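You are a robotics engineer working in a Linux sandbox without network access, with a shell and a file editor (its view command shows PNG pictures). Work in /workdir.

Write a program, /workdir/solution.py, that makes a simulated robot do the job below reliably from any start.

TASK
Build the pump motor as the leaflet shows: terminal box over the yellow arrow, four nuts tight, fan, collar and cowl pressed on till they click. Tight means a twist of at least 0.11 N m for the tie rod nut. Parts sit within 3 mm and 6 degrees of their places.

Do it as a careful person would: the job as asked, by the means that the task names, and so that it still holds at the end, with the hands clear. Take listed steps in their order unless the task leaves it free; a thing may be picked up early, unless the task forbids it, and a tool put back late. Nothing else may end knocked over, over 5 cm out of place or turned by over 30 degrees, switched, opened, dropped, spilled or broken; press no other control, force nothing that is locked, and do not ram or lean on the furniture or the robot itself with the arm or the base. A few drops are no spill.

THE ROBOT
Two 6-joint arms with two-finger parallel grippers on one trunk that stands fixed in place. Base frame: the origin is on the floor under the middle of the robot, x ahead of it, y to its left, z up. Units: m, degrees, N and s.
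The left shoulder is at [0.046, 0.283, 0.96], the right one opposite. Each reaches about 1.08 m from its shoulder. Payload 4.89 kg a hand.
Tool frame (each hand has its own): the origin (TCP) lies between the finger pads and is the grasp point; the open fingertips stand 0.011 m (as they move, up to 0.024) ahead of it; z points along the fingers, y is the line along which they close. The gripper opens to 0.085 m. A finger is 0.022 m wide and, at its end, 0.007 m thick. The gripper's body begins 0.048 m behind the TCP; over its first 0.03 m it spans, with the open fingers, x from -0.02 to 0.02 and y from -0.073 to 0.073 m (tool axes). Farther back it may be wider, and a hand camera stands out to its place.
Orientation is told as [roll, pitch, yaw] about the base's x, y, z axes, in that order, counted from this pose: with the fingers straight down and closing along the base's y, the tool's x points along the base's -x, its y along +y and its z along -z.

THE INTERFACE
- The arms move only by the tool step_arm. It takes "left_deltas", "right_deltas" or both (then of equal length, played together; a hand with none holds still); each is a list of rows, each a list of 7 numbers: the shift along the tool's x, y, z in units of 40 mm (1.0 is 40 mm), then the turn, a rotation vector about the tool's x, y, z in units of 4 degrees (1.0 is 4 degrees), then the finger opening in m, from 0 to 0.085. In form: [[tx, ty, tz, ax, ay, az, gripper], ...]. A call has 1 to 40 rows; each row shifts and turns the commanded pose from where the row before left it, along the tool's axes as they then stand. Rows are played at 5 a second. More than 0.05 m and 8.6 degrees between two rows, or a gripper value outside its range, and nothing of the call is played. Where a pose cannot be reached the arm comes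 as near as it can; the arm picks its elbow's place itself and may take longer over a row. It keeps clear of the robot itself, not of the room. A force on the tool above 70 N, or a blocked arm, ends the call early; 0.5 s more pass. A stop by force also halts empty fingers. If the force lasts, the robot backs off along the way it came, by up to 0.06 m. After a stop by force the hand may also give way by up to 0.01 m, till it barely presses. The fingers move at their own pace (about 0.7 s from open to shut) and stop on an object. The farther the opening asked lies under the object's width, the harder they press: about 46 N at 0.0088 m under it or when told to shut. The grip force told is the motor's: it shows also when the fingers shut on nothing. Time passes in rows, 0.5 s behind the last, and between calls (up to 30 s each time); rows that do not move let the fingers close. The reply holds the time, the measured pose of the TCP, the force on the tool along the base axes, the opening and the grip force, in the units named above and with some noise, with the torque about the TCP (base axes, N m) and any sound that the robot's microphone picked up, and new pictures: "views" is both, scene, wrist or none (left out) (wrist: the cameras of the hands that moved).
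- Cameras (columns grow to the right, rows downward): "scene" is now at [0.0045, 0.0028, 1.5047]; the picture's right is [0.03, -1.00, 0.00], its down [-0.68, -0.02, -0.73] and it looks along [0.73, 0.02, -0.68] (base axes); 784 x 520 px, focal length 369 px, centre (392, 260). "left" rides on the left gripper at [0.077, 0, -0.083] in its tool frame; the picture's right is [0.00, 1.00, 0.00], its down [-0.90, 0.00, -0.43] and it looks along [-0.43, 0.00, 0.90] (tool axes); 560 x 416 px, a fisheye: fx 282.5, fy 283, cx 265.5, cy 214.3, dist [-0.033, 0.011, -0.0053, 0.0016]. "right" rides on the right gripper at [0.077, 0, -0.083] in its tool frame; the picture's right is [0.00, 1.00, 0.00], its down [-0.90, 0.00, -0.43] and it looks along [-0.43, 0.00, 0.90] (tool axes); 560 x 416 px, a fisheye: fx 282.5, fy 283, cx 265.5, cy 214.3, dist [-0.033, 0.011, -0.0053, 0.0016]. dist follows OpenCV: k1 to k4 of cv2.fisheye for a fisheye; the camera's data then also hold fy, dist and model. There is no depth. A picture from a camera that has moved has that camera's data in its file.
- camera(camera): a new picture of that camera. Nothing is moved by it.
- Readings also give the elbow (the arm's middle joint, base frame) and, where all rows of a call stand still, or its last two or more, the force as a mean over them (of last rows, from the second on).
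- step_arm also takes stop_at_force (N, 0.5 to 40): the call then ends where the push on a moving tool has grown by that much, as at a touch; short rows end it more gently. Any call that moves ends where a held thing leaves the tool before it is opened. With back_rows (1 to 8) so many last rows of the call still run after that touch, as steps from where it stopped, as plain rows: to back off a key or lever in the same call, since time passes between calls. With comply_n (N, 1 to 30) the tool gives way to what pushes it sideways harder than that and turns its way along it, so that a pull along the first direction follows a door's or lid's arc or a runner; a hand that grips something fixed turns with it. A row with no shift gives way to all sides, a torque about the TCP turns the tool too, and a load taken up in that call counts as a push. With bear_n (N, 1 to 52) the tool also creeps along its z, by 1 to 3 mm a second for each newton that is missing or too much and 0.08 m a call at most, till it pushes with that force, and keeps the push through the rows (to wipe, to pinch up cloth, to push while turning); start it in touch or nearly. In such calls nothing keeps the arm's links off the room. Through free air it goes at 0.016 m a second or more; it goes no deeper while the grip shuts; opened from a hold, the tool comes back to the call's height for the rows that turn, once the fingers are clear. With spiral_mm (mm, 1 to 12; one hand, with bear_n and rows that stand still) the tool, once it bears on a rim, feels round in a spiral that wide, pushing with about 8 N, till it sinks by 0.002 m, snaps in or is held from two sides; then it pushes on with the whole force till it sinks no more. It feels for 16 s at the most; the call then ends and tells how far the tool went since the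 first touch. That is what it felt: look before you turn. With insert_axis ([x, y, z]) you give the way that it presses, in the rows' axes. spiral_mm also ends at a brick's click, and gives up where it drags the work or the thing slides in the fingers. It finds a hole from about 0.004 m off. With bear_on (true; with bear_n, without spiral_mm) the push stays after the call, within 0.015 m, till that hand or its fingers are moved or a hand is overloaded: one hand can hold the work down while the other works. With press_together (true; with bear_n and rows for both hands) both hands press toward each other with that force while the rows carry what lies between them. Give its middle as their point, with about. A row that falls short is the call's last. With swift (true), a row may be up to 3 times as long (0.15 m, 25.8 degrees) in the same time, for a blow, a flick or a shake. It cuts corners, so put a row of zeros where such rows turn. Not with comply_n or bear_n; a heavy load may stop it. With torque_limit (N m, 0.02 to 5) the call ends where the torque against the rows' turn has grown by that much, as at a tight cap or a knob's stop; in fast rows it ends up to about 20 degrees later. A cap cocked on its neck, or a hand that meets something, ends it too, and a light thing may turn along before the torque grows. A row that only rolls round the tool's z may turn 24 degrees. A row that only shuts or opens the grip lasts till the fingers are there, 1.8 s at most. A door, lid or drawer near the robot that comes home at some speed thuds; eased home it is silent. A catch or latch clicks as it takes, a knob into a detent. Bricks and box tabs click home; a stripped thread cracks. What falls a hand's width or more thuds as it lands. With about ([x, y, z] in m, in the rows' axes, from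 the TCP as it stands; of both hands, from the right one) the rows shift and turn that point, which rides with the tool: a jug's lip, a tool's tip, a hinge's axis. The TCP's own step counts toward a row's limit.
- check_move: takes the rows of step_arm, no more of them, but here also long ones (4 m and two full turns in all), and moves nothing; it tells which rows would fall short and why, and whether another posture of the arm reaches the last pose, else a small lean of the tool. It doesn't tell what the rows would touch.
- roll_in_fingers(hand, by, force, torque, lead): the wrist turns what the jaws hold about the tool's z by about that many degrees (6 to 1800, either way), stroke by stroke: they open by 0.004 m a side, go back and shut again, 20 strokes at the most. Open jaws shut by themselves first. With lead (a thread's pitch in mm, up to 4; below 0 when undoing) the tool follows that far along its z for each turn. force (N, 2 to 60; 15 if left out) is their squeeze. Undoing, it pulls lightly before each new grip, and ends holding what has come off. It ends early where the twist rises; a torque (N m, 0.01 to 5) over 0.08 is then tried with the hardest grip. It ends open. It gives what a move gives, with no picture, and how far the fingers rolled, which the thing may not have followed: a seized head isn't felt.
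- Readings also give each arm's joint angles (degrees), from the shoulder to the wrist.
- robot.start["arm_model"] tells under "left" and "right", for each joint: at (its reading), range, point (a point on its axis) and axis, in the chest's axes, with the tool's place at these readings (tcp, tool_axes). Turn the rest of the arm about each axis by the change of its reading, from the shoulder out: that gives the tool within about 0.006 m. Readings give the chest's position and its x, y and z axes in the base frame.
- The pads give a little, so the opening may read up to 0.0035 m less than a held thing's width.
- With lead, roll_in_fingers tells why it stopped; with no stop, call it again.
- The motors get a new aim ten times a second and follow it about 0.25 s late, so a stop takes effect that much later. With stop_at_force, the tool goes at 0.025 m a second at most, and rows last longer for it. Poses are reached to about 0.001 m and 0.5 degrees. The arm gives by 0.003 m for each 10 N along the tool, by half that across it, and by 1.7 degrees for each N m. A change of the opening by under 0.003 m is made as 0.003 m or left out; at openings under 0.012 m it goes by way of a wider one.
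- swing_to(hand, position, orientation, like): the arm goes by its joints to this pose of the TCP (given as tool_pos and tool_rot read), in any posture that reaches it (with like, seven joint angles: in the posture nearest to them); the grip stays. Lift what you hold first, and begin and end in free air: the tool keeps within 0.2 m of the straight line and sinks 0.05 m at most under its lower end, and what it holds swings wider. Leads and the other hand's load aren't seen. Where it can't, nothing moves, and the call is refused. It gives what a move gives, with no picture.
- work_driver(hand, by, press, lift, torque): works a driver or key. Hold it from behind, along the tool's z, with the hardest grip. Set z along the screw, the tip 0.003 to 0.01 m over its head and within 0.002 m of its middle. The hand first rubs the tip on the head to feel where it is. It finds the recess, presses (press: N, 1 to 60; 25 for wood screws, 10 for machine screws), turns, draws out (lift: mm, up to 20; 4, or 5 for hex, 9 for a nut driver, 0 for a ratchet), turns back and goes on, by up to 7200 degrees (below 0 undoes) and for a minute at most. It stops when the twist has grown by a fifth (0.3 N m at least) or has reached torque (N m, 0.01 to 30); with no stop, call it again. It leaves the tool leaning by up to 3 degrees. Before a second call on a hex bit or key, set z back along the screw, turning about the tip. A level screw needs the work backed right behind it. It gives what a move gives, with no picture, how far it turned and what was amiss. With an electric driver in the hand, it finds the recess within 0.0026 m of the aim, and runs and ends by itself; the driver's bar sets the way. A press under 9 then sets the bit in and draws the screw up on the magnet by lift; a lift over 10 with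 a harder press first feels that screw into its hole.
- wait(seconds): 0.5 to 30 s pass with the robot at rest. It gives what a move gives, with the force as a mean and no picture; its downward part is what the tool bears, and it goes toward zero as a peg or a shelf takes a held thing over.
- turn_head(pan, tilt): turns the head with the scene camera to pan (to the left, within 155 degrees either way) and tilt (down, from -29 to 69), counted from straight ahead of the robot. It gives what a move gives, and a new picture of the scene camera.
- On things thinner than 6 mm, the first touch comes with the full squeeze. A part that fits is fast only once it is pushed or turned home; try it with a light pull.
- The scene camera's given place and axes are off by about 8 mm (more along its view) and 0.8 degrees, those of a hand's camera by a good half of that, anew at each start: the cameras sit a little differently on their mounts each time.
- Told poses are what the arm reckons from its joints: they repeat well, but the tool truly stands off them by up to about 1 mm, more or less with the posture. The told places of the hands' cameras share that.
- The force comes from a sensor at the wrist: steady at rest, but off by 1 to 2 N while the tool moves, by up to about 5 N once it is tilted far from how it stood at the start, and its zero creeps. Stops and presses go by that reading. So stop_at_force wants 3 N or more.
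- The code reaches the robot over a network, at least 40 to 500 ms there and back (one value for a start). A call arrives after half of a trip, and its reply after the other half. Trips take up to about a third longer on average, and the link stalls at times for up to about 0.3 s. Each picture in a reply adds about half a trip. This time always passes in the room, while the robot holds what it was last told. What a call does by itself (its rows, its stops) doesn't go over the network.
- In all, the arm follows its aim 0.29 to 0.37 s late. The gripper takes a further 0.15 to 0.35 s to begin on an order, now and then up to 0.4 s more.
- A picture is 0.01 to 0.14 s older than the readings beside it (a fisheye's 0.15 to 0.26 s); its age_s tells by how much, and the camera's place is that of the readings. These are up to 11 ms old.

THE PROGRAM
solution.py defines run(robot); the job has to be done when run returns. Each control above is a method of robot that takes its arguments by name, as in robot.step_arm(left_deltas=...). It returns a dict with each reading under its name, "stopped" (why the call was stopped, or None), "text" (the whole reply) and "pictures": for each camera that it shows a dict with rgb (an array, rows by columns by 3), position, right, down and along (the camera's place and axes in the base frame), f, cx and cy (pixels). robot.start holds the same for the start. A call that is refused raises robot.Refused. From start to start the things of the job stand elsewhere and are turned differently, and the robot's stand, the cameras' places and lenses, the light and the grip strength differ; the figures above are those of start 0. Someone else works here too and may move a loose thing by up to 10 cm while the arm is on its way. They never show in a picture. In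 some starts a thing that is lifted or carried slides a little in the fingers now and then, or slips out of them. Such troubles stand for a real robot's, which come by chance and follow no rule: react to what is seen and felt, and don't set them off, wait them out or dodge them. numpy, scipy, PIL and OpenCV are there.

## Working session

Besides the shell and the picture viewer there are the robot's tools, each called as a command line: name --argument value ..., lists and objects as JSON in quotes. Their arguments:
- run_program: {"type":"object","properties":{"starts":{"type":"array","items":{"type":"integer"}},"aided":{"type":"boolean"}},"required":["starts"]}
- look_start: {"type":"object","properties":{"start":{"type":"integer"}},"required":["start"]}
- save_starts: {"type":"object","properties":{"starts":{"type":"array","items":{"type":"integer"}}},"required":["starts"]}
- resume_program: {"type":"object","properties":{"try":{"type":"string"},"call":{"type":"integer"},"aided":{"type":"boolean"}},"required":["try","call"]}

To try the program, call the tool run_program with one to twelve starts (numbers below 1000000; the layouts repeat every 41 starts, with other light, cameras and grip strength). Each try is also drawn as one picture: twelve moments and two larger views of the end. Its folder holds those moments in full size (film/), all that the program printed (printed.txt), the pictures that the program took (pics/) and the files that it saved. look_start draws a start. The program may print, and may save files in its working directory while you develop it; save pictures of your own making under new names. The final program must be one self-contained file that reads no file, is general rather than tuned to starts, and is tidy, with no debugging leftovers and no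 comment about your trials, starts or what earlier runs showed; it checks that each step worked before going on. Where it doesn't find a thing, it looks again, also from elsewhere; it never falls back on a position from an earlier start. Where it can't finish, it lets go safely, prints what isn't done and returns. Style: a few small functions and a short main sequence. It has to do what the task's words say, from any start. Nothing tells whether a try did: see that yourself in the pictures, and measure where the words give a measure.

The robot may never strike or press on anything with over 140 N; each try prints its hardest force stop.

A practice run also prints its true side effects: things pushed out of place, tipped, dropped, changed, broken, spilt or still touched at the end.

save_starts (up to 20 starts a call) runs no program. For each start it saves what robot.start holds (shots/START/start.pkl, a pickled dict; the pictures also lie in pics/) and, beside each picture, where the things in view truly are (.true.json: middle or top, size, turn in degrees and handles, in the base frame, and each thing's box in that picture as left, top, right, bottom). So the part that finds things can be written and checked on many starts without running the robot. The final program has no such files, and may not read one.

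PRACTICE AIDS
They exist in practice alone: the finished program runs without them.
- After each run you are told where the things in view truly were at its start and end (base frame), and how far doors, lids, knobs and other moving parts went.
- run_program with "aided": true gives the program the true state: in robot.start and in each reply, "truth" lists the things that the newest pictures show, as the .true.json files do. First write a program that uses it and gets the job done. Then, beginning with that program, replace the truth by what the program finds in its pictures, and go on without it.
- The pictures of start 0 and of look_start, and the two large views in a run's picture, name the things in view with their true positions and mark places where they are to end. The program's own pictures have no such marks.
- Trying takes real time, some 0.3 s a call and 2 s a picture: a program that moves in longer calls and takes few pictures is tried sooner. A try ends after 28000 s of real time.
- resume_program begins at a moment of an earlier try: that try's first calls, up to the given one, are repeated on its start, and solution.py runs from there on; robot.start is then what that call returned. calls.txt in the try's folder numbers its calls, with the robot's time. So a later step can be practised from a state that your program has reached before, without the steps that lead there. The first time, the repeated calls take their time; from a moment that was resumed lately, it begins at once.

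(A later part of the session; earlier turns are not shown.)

```bash
cd /workdir; ls . runs/005_start0; cat > dev/cam.py <<'EOF'
import numpy as np, cv2, pickle
def project(pic, P):
    P = np.asarray(P, float)
    q = (P - pic['position']) @ np.array([pic['right'], pic['down'], pic['along']]).T
    if 'dist' not in pic: return np.stack([pic['cx'] + pic['f'] * q[..., 0] / q[..., 2], pic['cy'] + pic['f'] * q[..., 1] / q[..., 2]], -1)
    r = np.hypot(q[..., 0], q[..., 1]) + 1e-12; t = np.arctan2(r, q[..., 2]); k = pic['dist']; t2 = t * t
    d = t * (1 + t2 * (k[0] + t2 * (k[1] + t2 * (k[2] + t2 * k[3])))) / r
    return np.stack([pic['cx'] + pic['f'] * d * q[..., 0], pic['cy'] + pic['fy'] * d * q[..., 1]], -1)
def ray(pic, uv):
    uv = np.asarray(uv, float)
    x = (uv[..., 0] - pic['cx']) / pic['f']; y = (uv[..., 1] - pic['cy']) / pic.get('fy', pic['f'])
    if 'dist' in pic:
        d = np.hypot(x, y) + 1e-12; t = d.copy(); k = pic['dist']
        for _ in range(8):
            t2 = t * t; t = d / (1 + t2 * (k[0] + t2 * (k[1] + t2 * (k[2] + t2 * k[3]))))
        q = np.stack([x / d * np.sin(t), y / d * np.sin(t), np.cos(t)], -1)
    else:
        q = np.stack([x, y, np.ones_like(x)], -1); q /= np.linalg.norm(q, axis=-1, keepdims=True)
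    return q @ np.array([pic['right'], pic['down'], pic['along']])
def lookat(pic, P, half, n=500):
    """upright pinhole view centred on P, +-half metres at P"""
    P = np.array(P, float); a = P - pic['position']; a /= np.linalg.norm(a)
    r = -np.array(pic['right']); r = r - a * (r @ a); r /= np.linalg.norm(r); d = np.cross(a, r)
    g = np.linspace(-half, half, n)
    G = P + g[None, :, None] * r + g[:, None, None] * d
    uv = project(pic, G).astype(np.float32)
    return cv2.remap(pic['rgb'], uv[..., 0], uv[..., 1], cv2.INTER_CUBIC)
def sheet(ims, cols, out):
    h = max(i.shape[0] for i in ims); w = max(i.shape[1] for i in ims); rows = (len(ims) + cols - 1) // cols
    M = np.zeros((rows * h, cols * w, 3), np.uint8)
    for k, im in enumerate(ims):
        if im.ndim == 2: im = np.dstack([im] * 3)
        M[(k // cols) * h:(k // cols) * h + im.shape[0], (k % cols) * w:(k % cols) * w + im.shape[1]] = im
    cv2.imwrite(out, M[..., ::-1])
EOF
python3 -c "
import sys; sys.path.insert(0,'dev')
from cam import *
import glob
log=pickle.load(open(glob.glob('runs/005_start0/**/log1.pkl',recursive=True)[0],'rb'))
J=[0.855,0.05,0.80]
T={0:(J,.11),1:(J,.11),2:(J,.11),3:(J,.11),24:(J,.11),25:(J,.11),4:([.87,.24,.88],.05),5:([.87,.24,.83],.1),6:([.87,.24,.83],.1)}
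sheet([lookat(log[i]['pic'],*T[i],n=520) for i in T],3,'/tmp/m.png')
T={7:([.828,.364,.75],.07),8:([.828,.364,.75],.07),9:([.73,.37,.755],.04),10:([.73,.37,.755],.04),11:([.73,.37,.755],.04),12:([.671,.288,.745],.04),13:([.664,-.01,.75],.13),22:([.672,-.32,.745],.025),23:([.722,-.154,.745],.02)}
sheet([lookat(log[i]['pic'],*T[i],n=520) for i in T],3,'/tmp/m2.png')
S=[.864,-.203,.785]
T={14:(S,.08),15:(S,.08),16:(S,.08),17:(S,.08),18:([.889,-.355,.75],.05),19:([.889,-.355,.75],.05),20:([1.017,-.279,.77],.06),21:([1.017,-.279,.77],.06)}
sheet([lookat(log[i]['pic'],*T[i],n=520) for i in T],3,'/tmp/m3.png')
"
```

```text
.:
dev
pics
runs
shots
solution.py
start0

runs/005_start0:
calls.txt
film
film.png
log1.pkl
pics
printed.txt
solution.py
```

View /tmp/m.png

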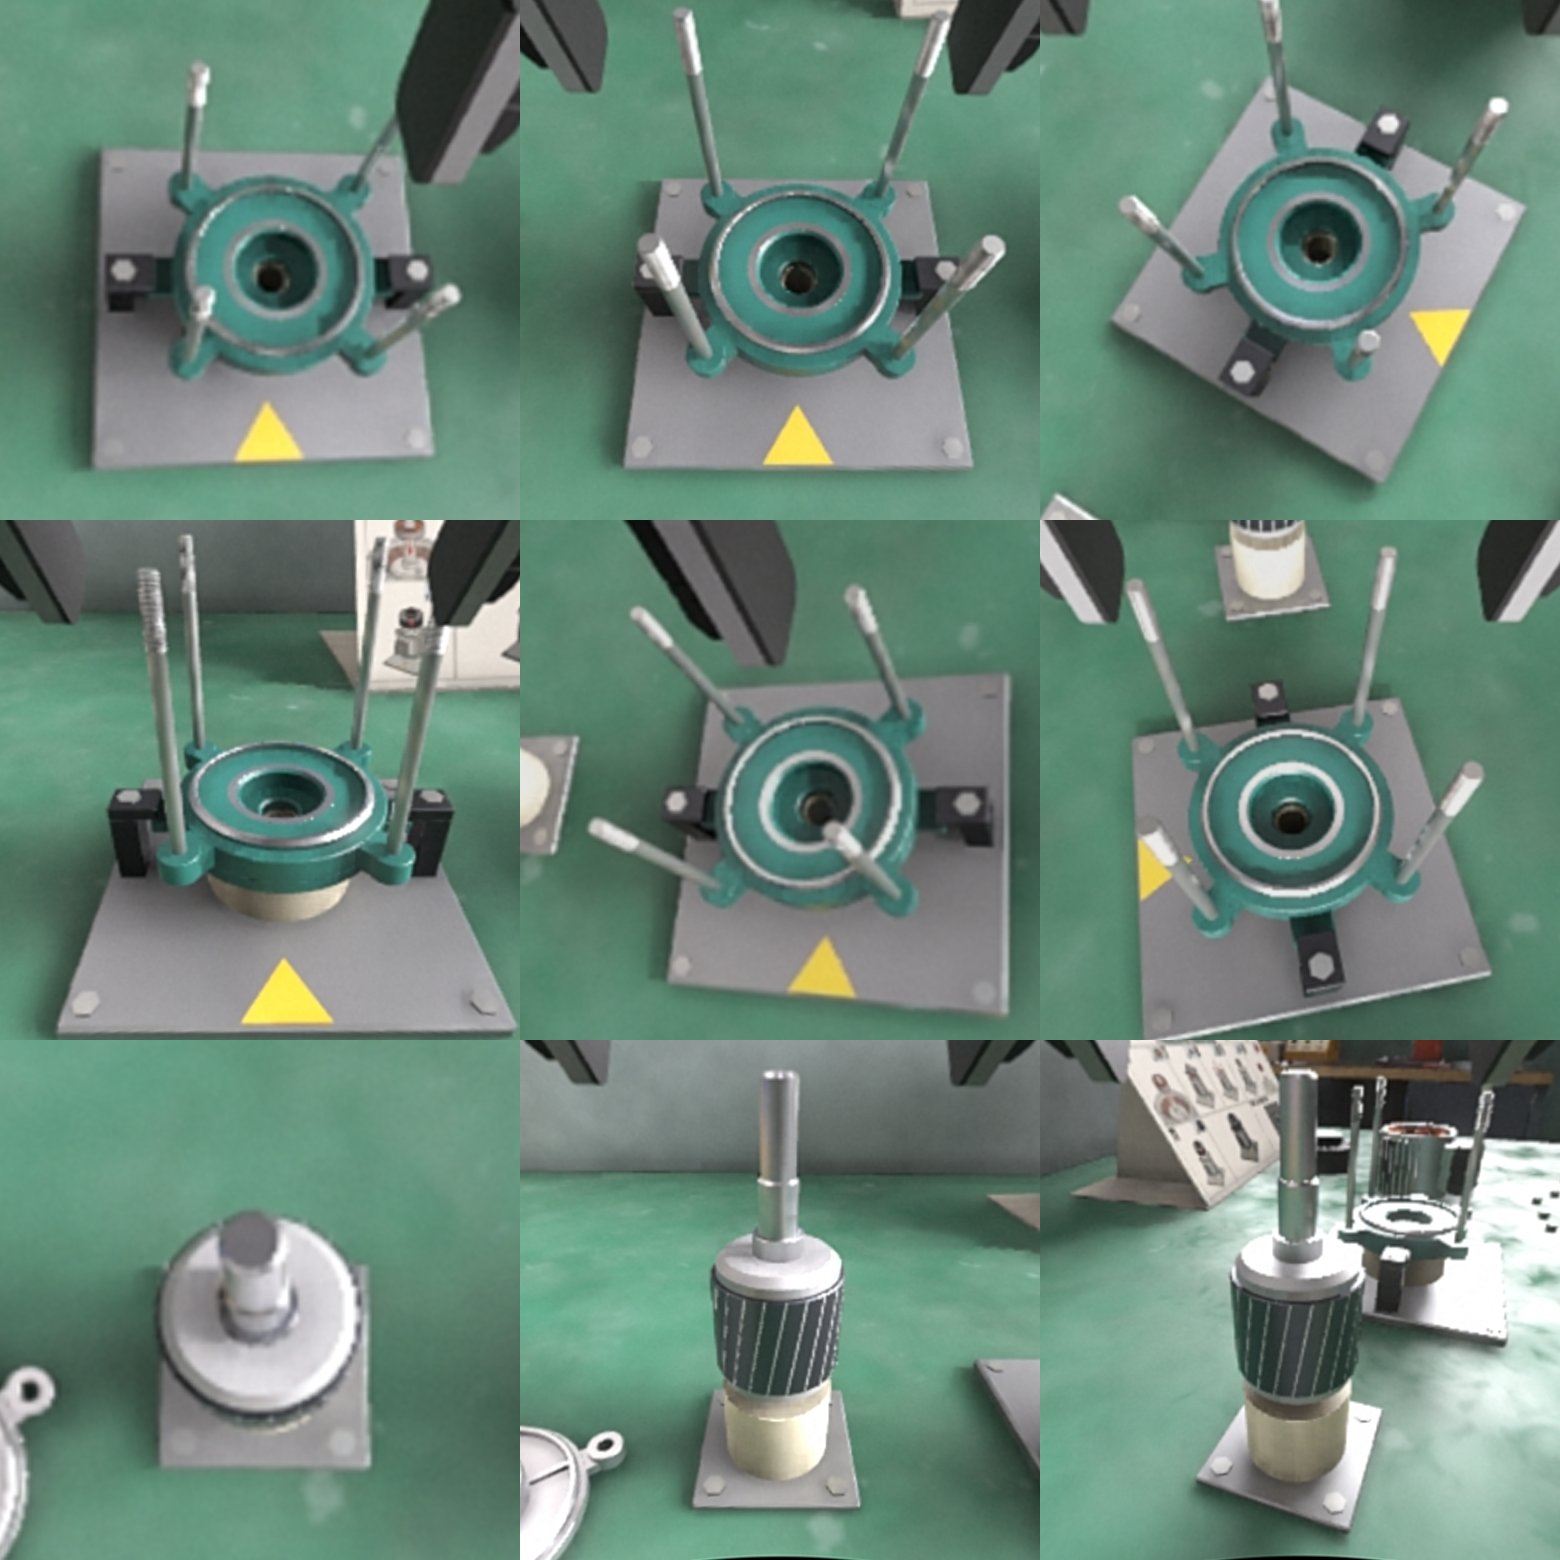

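View /tmp/m2.png

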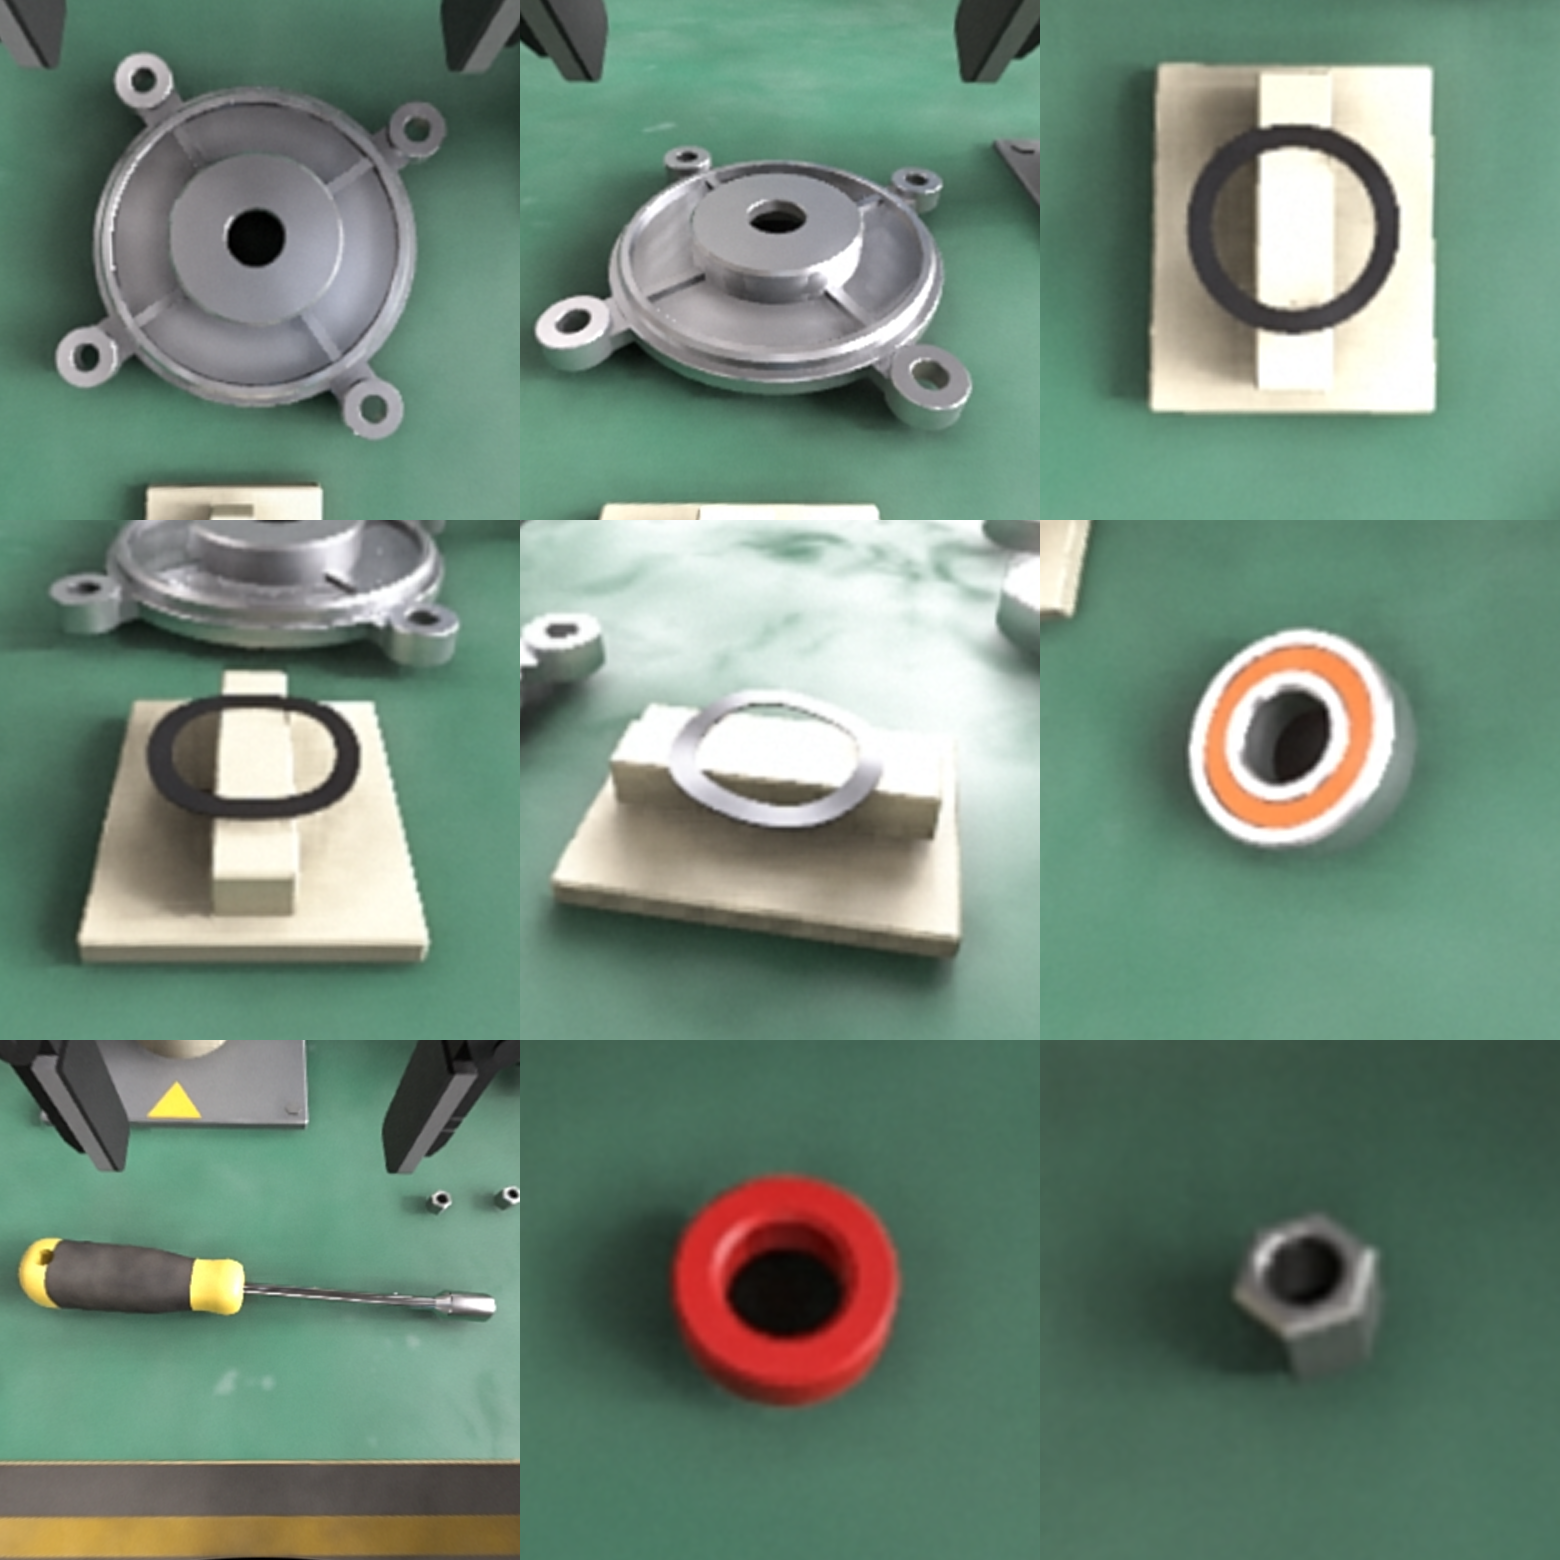

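View /tmp/m3.png

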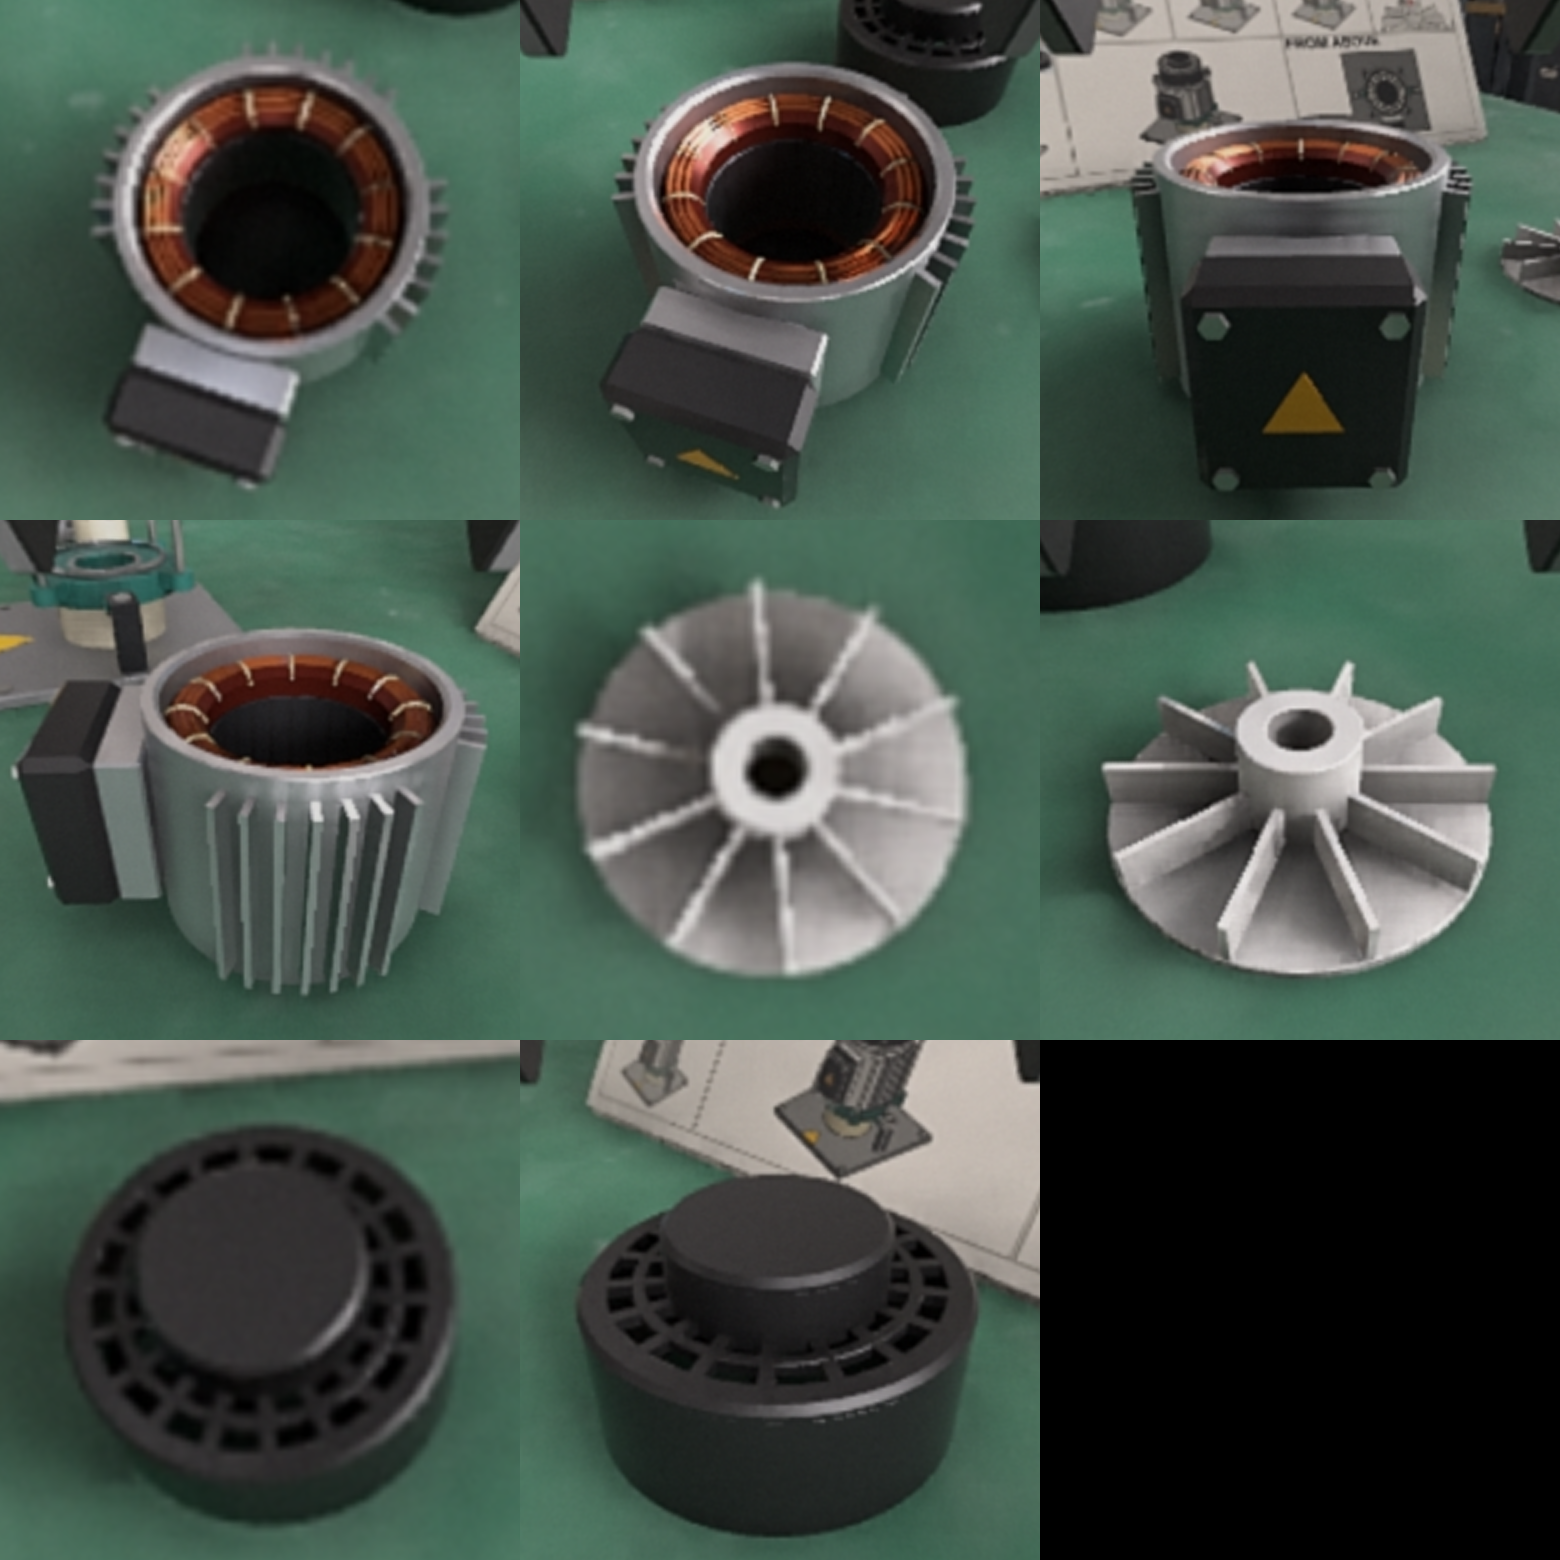

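```bash
cd /workdir; cat > dev/kin.py <<'EOF'
import numpy as np, pickle
from scipy.spatial.transform import Rotation as Rot
from scipy.optimize import least_squares
R0 = np.diag([-1., 1., -1.])
def ori(yaw=0., pitch=0., roll=0.):
    return Rot.from_euler('xyz', [roll, pitch, yaw], degrees=True).as_matrix() @ R0
st = pickle.load(open('/workdir/shots/0/start.pkl', 'rb'))
def fk(side, q, frames=False):
    m = st['arm_model'][side]; R = np.eye(3); t = np.array(st['chest position'], float); pts = []
    for a0, a, p, ax in zip(m['at'], q, m['point'], m['axis']):
        pts.append(R @ np.array(p) + t)
        if not any(ax): continue
        Ri = Rot.from_rotvec(np.array(ax) / np.linalg.norm(ax) * np.radians(a - a0)).as_matrix()
        t = t + R @ (np.array(p) - Ri @ np.array(p)); R = R @ Ri
    if frames: return pts
    return R @ np.array(m['tcp']) + t, R @ np.array(m['tool_axes']).T
def ik(side, p, R, q0=None):
    m = st['arm_model'][side]; q0 = np.array(m['at'] if q0 is None else q0, float); idx = [0, 1, 3, 4, 5, 6]
    lo, hi = np.array(m['range'])[idx].T
    def f(x):
        q = q0.copy(); q[idx] = x; a, B = fk(side, q)
        return np.r_[(a - p) * 1000, Rot.from_matrix(B.T @ R).as_rotvec() * 300]
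    r = least_squares(f, np.clip(q0[idx], lo + .01, hi - .01), bounds=(lo, hi)); q = q0.copy(); q[idx] = r.x
    return q, np.linalg.norm(r.fun)
EOF
python3 -c "
import sys; sys.path.insert(0,'dev')
from kin import *
print(fk('right',[2.4, 73.2, 0.0, 32.9, 160.5, 91.8, 1.3]))
print(fk('right',[10.0, 83.1, 0.0, 1.2, 137.9, 98.1, 5.9]))
for side in ['left','right']:
  for p in [(0.855,0.05,0.8),(0.855,0.05,0.9),(0.855,0.05,0.95),(0.855,0.05,1.0),(0.895,0.01,0.89),(0.895,0.09,0.89),(0.815,0.01,0.89),(0.815,0.09,0.89),(.87,.24,.95),(1.0,.3,.755),(1.04,-.3,.78),(1.02,-.175,.78),(0.93,-0.1,0.8),(0.7,-0.15,.75),(0.7,-0.25,.75),(.8,-.3,.75),(.8,-.2,.75)]:
    o=[]
    for tilt in [0,10,20,30,45]:
        q,e=ik(side,np.array(p),ori(0,-tilt)); o.append('%3d:%s'%(tilt,('e%3.0f'%q[3] if e<0.5 else ' -  ')))
    print(side,p,*o)
"
```

```text
(array([ 1.09222985, -0.25001475,  0.91440452]), array([[-5.81863698e-01, -3.11545466e-03,  8.13280639e-01],
       [-1.65729217e-03,  9.99995209e-01,  2.64482247e-03],
       [-8.13284852e-01,  1.90887293e-04, -5.81866074e-01]]))
(array([ 1.09072551, -0.13659945,  0.98808051]), array([[-5.87524325e-01,  1.82954042e-04,  8.09206771e-01],
       [-2.31043854e-04,  9.99999976e-01, -3.94014270e-04],
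       [-8.09206694e-01, -4.18649278e-04, -5.87524268e-01]]))
left (0.855, 0.05, 0.8)   0:e 39  10:e 53  20:e 63  30:e 70  45:e 76
left (0.855, 0.05, 0.9)   0:e 31  10:e 48  20:e 59  30:e 68  45:e 77
left (0.855, 0.05, 0.95)   0:e 23  10:e 43  20:e 56  30:e 66  45:e 75
left (0.855, 0.05, 1.0)   0:e  2  10:e 37  20:e 52  30:e 62  45:e 73
left (0.895, 0.01, 0.89)   0: -    10:e 24  20:e 42  30:e 53  45:e 63
left (0.895, 0.09, 0.89)   0:e 18  10:e 41  20:e 54  30:e 64  45:e 73
left (0.815, 0.01, 0.89)   0:e 40  10:e 54  20:e 64  30:e 72  45:e 80
left (0.815, 0.09, 0.89)   0:e 52  10:e 64  20:e 74  30:e 81  45:e 89
left (0.87, 0.24, 0.95)   0:e 45  10:e 59  20:e 70  30:e 79  45:e 88
left (1.0, 0.3, 0.755)   0: -    10:e 25  20:e 43  30:e 53  45:e 61
left (1.04, -0.3, 0.78)   0: -    10: -    20: -    30: -    45: -  
left (1.02, -0.175, 0.78)   0: -    10: -    20: -    30: -    45: -  
left (0.93, -0.1, 0.8)   0: -    10: -    20: -    30:e 11  45:e 31
left (0.7, -0.15, 0.75)   0:e 48  10:e 58  20:e 65  30:e 70  45:e 74
left (0.7, -0.25, 0.75)   0:e  2  10:e 30  20:e 41  30:e 48  45:e 53
left (0.8, -0.3, 0.75)   0: -    10: -    20: -    30: -    45: -  
left (0.8, -0.2, 0.75)   0: -    10: -    20:e 25  30:e 36  45:e 44
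right (0.855, 0.05, 0.8)   0: -    10:e 34  20:e 47  30:e 56  45:e 63
right (0.855, 0.05, 0.9)   0: -    10:e 26  20:e 43  30:e 54  45:e 63
right (0.855, 0.05, 0.95)   0: -    10:e 18  20:e 39  30:e 51  45:e 62
right (0.855, 0.05, 1.0)   0: -    10: -    20:e 33  30:e 47  45:e 59
right (0.895, 0.01, 0.89)   0: -    10:e 17  20:e 38  30:e 50  45:e 60
right (0.895, 0.09, 0.89)   0: -    10: -    20:e 10  30:e 33  45:e 46
right (0.815, 0.01, 0.89)   0:e 36  10:e 51  20:e 61  30:e 69  45:e 77
right (0.815, 0.09, 0.89)   0: -    10:e 33  20:e 47  30:e 57  45:e 65
right (0.87, 0.24, 0.95)   0: -    10: -    20: -    30: -    45: -  
right (1.0, 0.3, 0.755)   0: -    10: -    20: -    30: -    45: -  
right (1.04, -0.3, 0.78)   0: -    10: -    20:e 23  30:e 39  45:e 50
right (1.02, -0.175, 0.78)   0: -    10: -    20:e 18  30:e 36  45:e 47
right (0.93, -0.1, 0.8)   0: -    10:e 34  20:e 48  30:e 58  45:e 65
right (0.7, -0.15, 0.75)   0:e 89  10:e 97  20:e103  30:e107  45:e111
right (0.7, -0.25, 0.75)   0:e 96  10:e103  20:e109  30:e114  45:e118
right (0.8, -0.3, 0.75)   0:e 77  10:e 86  20:e 93  30:e 99  45:e103
right (0.8, -0.2, 0.75)   0:e 72  10:e 81  20:e 88  30:e 94  45:e 98
```

```bash
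cd /workdir; stat -c '%y %n' runs/005_start0/solution.py runs/005_start0/film.png runs/005_start0/pics/* | sed -n '1,4p;$p'; cat > dev/ba.py <<'EOF'
import sys; sys.path.insert(0,'/workdir/dev')
from cam import *
from scipy.spatial.transform import Rotation as Rot
from scipy.optimize import least_squares
def corrected(pic, c):
    A = np.array([pic['right'], pic['down'], pic['along']]).T
    U, _, Vt = np.linalg.svd(A); A = U @ Vt
    B = A @ Rot.from_rotvec(c[3:6]).as_matrix()
    o = dict(pic, position=pic['position'] + A @ c[:3], right=B[:, 0], down=B[:, 1], along=B[:, 2])
    if len(c) > 6: o.update(f=pic['f'] * (1 + c[6]), fy=pic['fy'] * (1 + c[6]), cx=pic['cx'] + c[7] * 100, cy=pic['cy'] + c[8] * 100)
    return o
def feats(pic):
    g = cv2.cvtColor(pic['rgb'], cv2.COLOR_RGB2GRAY)
    m = np.full(g.shape, 255, np.uint8); m[260:] = 0; m[260:380, 185:350] = 255
    k, d = cv2.SIFT_create(contrastThreshold=0.01, enable_precise_upscale=True).detectAndCompute(g, m)
    return np.array([p.pt for p in k]), d
def pairs(pics):
    F = [feats(p) for p in pics]; out = []
    for i in range(len(pics)):
        for j in range(i):
            M = [a for a, b in cv2.BFMatcher().knnMatch(F[i][1], F[j][1], k=2) if a.distance < 0.7 * b.distance]
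            if len(M) < 5: continue
            u = F[i][0][[m.queryIdx for m in M]]; v = F[j][0][[m.trainIdx for m in M]]
            e, dist = epi(pics[i], pics[j], u, v)
            ok = (np.abs(e) < 12) & (dist > 0.05) & (dist < 0.8)
            if ok.sum() > 4: out.append((i, j, u[ok], v[ok]))
    return out
def epi(a, b, u, v):
    r, s = ray(a, u), ray(b, v); t = b['position'] - a['position']
    n1, n2 = np.cross(t, s), np.cross(t, r)
    e = (r * n1).sum(1) / np.sqrt((n1 ** 2).sum(1) + (n2 ** 2).sum(1)) * 282
    c = np.cross(r, s); dist = (np.cross(t, s) * c).sum(1) / ((c * c).sum(1) + 1e-12)
    return e, dist
if __name__ == '__main__':
    log = pickle.load(open('/workdir/runs/005_start0/log1.pkl', 'rb')); res = {}
    for side in ['left', 'right']:
        pics = [l['pic'] for l in log if l['side'] == side]; P = pairs(pics)
        print(side, sum(len(p[2]) for p in P), len(P))
        def f(c):
            q = [corrected(p, c) for p in pics]
            return np.concatenate([epi(q[i], q[j], u, v)[0] for i, j, u, v in P])
        for n in (9, 6):
            c = np.zeros(n)
            for sc in (3, 1, .4): r = least_squares(f, c, loss='cauchy', f_scale=sc, x_scale=0.005); c = r.x
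            print(np.round(c[:3] * 1000, 2), np.round(np.degrees(c[3:6]), 3), c[6:], np.median(np.abs(r.fun)), np.median(np.abs(f(c * 0))), np.round(np.sqrt(np.diag(np.linalg.inv(r.jac.T @ r.jac))) * 500, 2))
        res[side] = c
    pickle.dump(res, open('/workdir/dev/cal0.pkl', 'wb'))
EOF
time python3 dev/ba.py
```

```text
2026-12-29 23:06:47.089201755 +0000 runs/005_start0/solution.py
1970-01-01 00:00:00.000000000 +0000 runs/005_start0/film.png
1970-01-01 00:00:00.000000000 +0000 runs/005_start0/pics/000_left.json
1970-01-01 00:00:00.000000000 +0000 runs/005_start0/pics/000_left.png
1970-01-01 00:00:00.000000000 +0000 runs/005_start0/pics/132_right.png
left 397 23
[ 0.25 -4.69 -4.3 ] [ 0.022 -0.166 -0.181] [ 0.00068949  0.00413075 -0.00613308] 0.33314689449500395 1.5878458177668355 [ 0.36  0.38  0.34  2.76  5.23  0.59  1.45 14.84  8.46]
[ 0.26 -4.57 -4.16] [-0.108 -0.266 -0.185] [] 0.3555263752312779 1.5878458177668355 [0.3  0.27 0.17 1.03 0.91 0.59]
right 798 35
[ 1.48 -2.11 -5.16] [-0.378 -0.041  0.177] [ 0.0009342   0.01203826 -0.00111485] 0.318299577916986 1.0163478148530198 [0.34 0.49 0.47 2.18 3.04 0.48 1.25 8.52 6.75]
[ 1.37 -1.89 -4.95] [-0.387 -0.281  0.182] [] 0.32602650720565596 1.0163478148530198 [0.31 0.38 0.24 0.78 0.79 0.46]
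real	0m5.414s
user	0m6.410s
sys	0m0.204s
```

```bash
cd /workdir; cat > dev/geo.py <<'EOF'
import sys; sys.path.insert(0,'/workdir/dev')
from ba import *
from scipy import ndimage as ndi
from scipy.optimize import minimize
log = pickle.load(open('/workdir/runs/005_start0/log1.pkl', 'rb')); cal = pickle.load(open('/workdir/dev/cal0.pkl', 'rb'))
V = [corrected(l['pic'], cal[l['side']]) for l in log]
def prep(v):
    im = np.sqrt(v['rgb'].astype(np.float32))
    v['gx'] = cv2.Scharr(im, -1, 1, 0) / 32; v['gy'] = cv2.Scharr(im, -1, 0, 1) / 32
    return v
for v in V: prep(v)
def strength(v, P, T):
    uv = project(v, P); t = project(v, P + T * 1e-4) - uv; t /= np.linalg.norm(t, axis=-1, keepdims=True) + 1e-12
    sh = uv.shape[:-1]; u = uv.reshape(-1, sh[-1], 2).astype(np.float32); t = t.reshape(u.shape)
    gx = cv2.remap(v['gx'], u[..., 0], u[..., 1], cv2.INTER_LINEAR); gy = cv2.remap(v['gy'], u[..., 0], u[..., 1], cv2.INTER_LINEAR)
    n = np.linalg.norm(gx * t[..., 1:] - gy * t[..., :1], axis=-1) - np.linalg.norm(gx * t[..., :1] + gy * t[..., 1:], axis=-1)
    return np.sqrt(np.maximum(n, 0)).reshape(sh)
A = np.linspace(0, 2 * np.pi, 90, endpoint=False); U = np.stack([np.cos(A), np.sin(A), 0 * A], -1); T = np.stack([-np.sin(A), np.cos(A), 0 * A], -1)
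def score(views, c, r, z):
    P = np.array([c[0], c[1], 0]) + np.asarray(r)[..., None, None] * U + np.asarray(z)[..., None, None] * np.array([0, 0, 1.])
    return np.mean([strength(v, P, np.broadcast_to(T, P.shape)).mean(-1) for v in views], 0)
def rz(views, c, rmax, z0, z1, st=0.0003):
    r, z = np.meshgrid(np.arange(0.002, rmax, st), np.arange(z0, z1, st))
    return r, z, score(views, c, r, z)
def study(name, views, c, rmax, z0, z1, span=0.003, top=8):
    best = None
    for dx in np.arange(-span, span + 1e-6, .001):
        for dy in np.arange(-span, span + 1e-6, .001):
            r, z, S = rz(views, (c[0] + dx, c[1] + dy), rmax, z0, z1, 0.0008); i = S.argmax()
            if best is None or S.flat[i] > best[0]: best = (S.flat[i], c[0] + dx, c[1] + dy, r.flat[i], z.flat[i])
    def pol(x0): return minimize(lambda x: -score(views, x[:2] / 1000, x[2] / 1000, x[3] / 1000), np.array(x0) * 1000, method='Nelder-Mead', options=dict(initial_simplex=np.array(x0) * 1000 + np.vstack([np.zeros(4), np.eye(4) * .4])))
    x = pol(best[1:]).x / 1000; r, z, S = rz(views, x[:2], rmax, z0, z1)
    pk = np.argwhere((S == ndi.maximum_filter(S, (11, 5)))); pk = sorted(pk, key=lambda p: -S[tuple(p)])[:top]
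    print(name, np.round(x * 1000, 2))
    for p in pk:
        o = pol([x[0], x[1], r[tuple(p)], z[tuple(p)]]); print('   c %.2f %.2f r %.2f z %.2f  s %.2f' % (*o.x, -o.fun))
    return cv2.resize((S[::-1] / S.max() * 255).astype(np.uint8), None, fx=2, fy=2)
if __name__ == '__main__':
    g = lambda *i: [V[k] for k in i]
    study('jigL', g(0, 1, 2, 3), (0.85, 0.05), 0.05, 0.765, 0.80, 0.004, 10)
    study('jigR', g(24, 25), (0.85, 0.05), 0.05, 0.765, 0.80, 0.004)
    study('shield', g(7, 8), (0.828, 0.364), 0.05, 0.738, 0.762, 0.001, 10)
    study('washer', g(9, 10, 11), (0.73, 0.37), 0.02, 0.75, 0.76, 0.001, 3)
    study('stator', g(14, 15, 16, 17), (0.876, -0.207), 0.055, 0.79, 0.82, 0.002)
    study('fan', g(18, 19), (0.889, -0.355), 0.042, 0.738, 0.765, 0.001, 5)
    study('cowl', g(20, 21), (1.017, -0.279), 0.05, 0.738, 0.795, 0.001)
    study('rotor', g(4, 5, 6), (0.87, 0.24), 0.03, 0.82, 0.91, 0.001)
EOF
time python3 dev/geo.py
```

```text
jigL [849.63  45.57  34.72 793.17]
   c 849.59 45.60 r 34.71 z 793.19  s 0.96
   c 854.84 42.56 r 40.78 z 790.50  s 1.03
   c 850.94 42.86 r 20.98 z 791.41  s 1.09
   c 849.44 43.04 r 20.53 z 791.62  s 1.08
   c 849.06 46.19 r 44.03 z 789.19  s 0.74
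   c 844.83 43.64 r 19.58 z 804.22  s 0.90
   c 851.03 42.84 r 21.05 z 791.49  s 1.09
   c 849.35 45.42 r 45.05 z 791.40  s 0.70
   c 849.32 45.58 r 29.96 z 785.17  s 0.68
   c 850.22 45.72 r 32.56 z 764.68  s 0.67
jigR [851.01  44.91  38.92 784.48]
   c 851.07 44.78 r 38.84 z 783.99  s 1.49
   c 850.55 44.98 r 21.77 z 785.39  s 1.39
   c 848.97 39.58 r 18.48 z 790.21  s 1.70
   c 851.54 44.29 r 21.72 z 773.64  s 1.24
   c 848.90 39.36 r 39.00 z 794.97  s 1.53
   c 848.98 40.17 r 23.20 z 791.59  s 1.46
   c 849.95 44.47 r 35.50 z 794.02  s 1.09
   c 850.59 44.62 r 44.24 z 772.48  s 0.96
shield [828.11 364.51   7.36 758.59]
   c 828.08 364.52 r 7.34 z 758.63  s 2.07
   c 828.56 364.61 r 7.41 z 755.10  s 1.54
   c 828.39 364.63 r 45.33 z 748.23  s 1.20
   c 828.13 364.69 r 39.05 z 752.51  s 1.17
   c 828.76 364.69 r 40.37 z 747.58  s 1.11
   c 828.02 364.45 r 41.35 z 753.23  s 0.97
   c 828.12 364.76 r 5.76 z 756.76  s 0.92
   c 828.42 364.43 r 22.28 z 758.88  s 0.88
   c 829.00 364.17 r 44.01 z 745.01  s 0.86
   c 827.65 364.82 r 42.63 z 744.99  s 0.85
washer [730.12 370.67  16.91 755.06]
   c 730.14 370.66 r 16.90 z 755.06  s 1.44
   c 729.98 370.52 r 12.93 z 754.97  s 1.38
   c 729.88 370.68 r 16.30 z 758.43  s 0.99
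stator [ 874.22 -206.53   39.61  814.36]
   c 874.20 -206.55 r 39.61 z 814.38  s 1.66
   c 874.30 -206.76 r 45.01 z 815.55  s 1.21
   c 874.08 -206.53 r 26.89 z 806.04  s 1.05
   c 874.31 -206.45 r 36.77 z 809.99  s 0.99
   c 875.38 -206.58 r 39.49 z 808.68  s 0.95
   c 874.29 -206.93 r 29.95 z 809.20  s 0.87
   c 873.88 -206.54 r 24.64 z 800.72  s 0.81
   c 876.58 -206.83 r 40.24 z 805.13  s 0.95
fan [ 888.67 -354.28    5.93  761.25]
   c 888.70 -354.27 r 5.93 z 761.23  s 2.06
   c 888.35 -354.24 r 12.10 z 761.63  s 1.34
   c 888.65 -354.28 r 39.21 z 741.58  s 1.29
   c 888.22 -354.31 r 4.10 z 753.18  s 1.28
   c 889.73 -354.50 r 5.69 z 753.62  s 1.36
cowl [1015.92 -278.61   25.98  788.84]
   c 1015.81 -278.64 r 25.99 z 788.90  s 1.19
   c 1015.67 -278.61 r 45.76 z 774.91  s 0.99
   c 1016.21 -278.03 r 44.35 z 775.87  s 0.99
   c 1016.99 -277.14 r 24.63 z 789.14  s 1.06
   c 1015.79 -278.62 r 38.76 z 776.12  s 0.88
   c 1015.95 -278.72 r 33.61 z 775.97  s 0.82
   c 1016.51 -277.75 r 40.87 z 781.56  s 0.75
   c 1015.87 -278.69 r 45.53 z 740.71  s 0.72
rotor [869.06 240.03   3.71 905.57]
   c 869.66 240.29 r 4.20 z 905.52  s 1.16
   c 870.00 240.11 r 23.62 z 841.83  s 1.02
   c 869.15 240.01 r 24.73 z 838.95  s 0.83
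   c 868.98 240.15 r 22.92 z 846.19  s 0.80
   c 870.35 240.22 r 23.72 z 838.13  s 1.03
   c 868.61 240.19 r 4.18 z 910.19  s 0.83
   c 870.10 241.04 r 9.00 z 844.91  s 0.84
   c 869.37 240.36 r 6.81 z 871.79  s 0.68
real	0m35.536s
user	0m33.798s
sys	0m3.140s
```

```bash
cd /workdir; cat >> dev/cam.py <<'EOF'
def ortho(pic, c, z, half, n=500, grid=None):
    g = np.linspace(half, -half, n)
    G = np.stack(np.broadcast_arrays(c[0] + g[:, None], c[1] + g[None, :], z), -1)
    uv = project(pic, G).astype(np.float32)
    im = cv2.remap(pic['rgb'], uv[..., 0], uv[..., 1], cv2.INTER_CUBIC)
    if grid:
        for k in np.arange(-int(half / grid), int(half / grid) + 1):
            p = int(round((n - 1) / 2 * (1 + k * grid / half))); col = (255, 0, 0) if k == 0 else (255, 255, 0)
            im[p, ::4] = col; im[::4, p] = col
    return im
EOF
python3 -c "
import sys; sys.path.insert(0,'dev')
from geo import *
sheet([ortho(V[i],(0.85,0.04),0.791,0.07,520,0.01) for i in (0,1,2,3,24,25)],3,'/tmp/m.png')"
```

```text
(no output)
```

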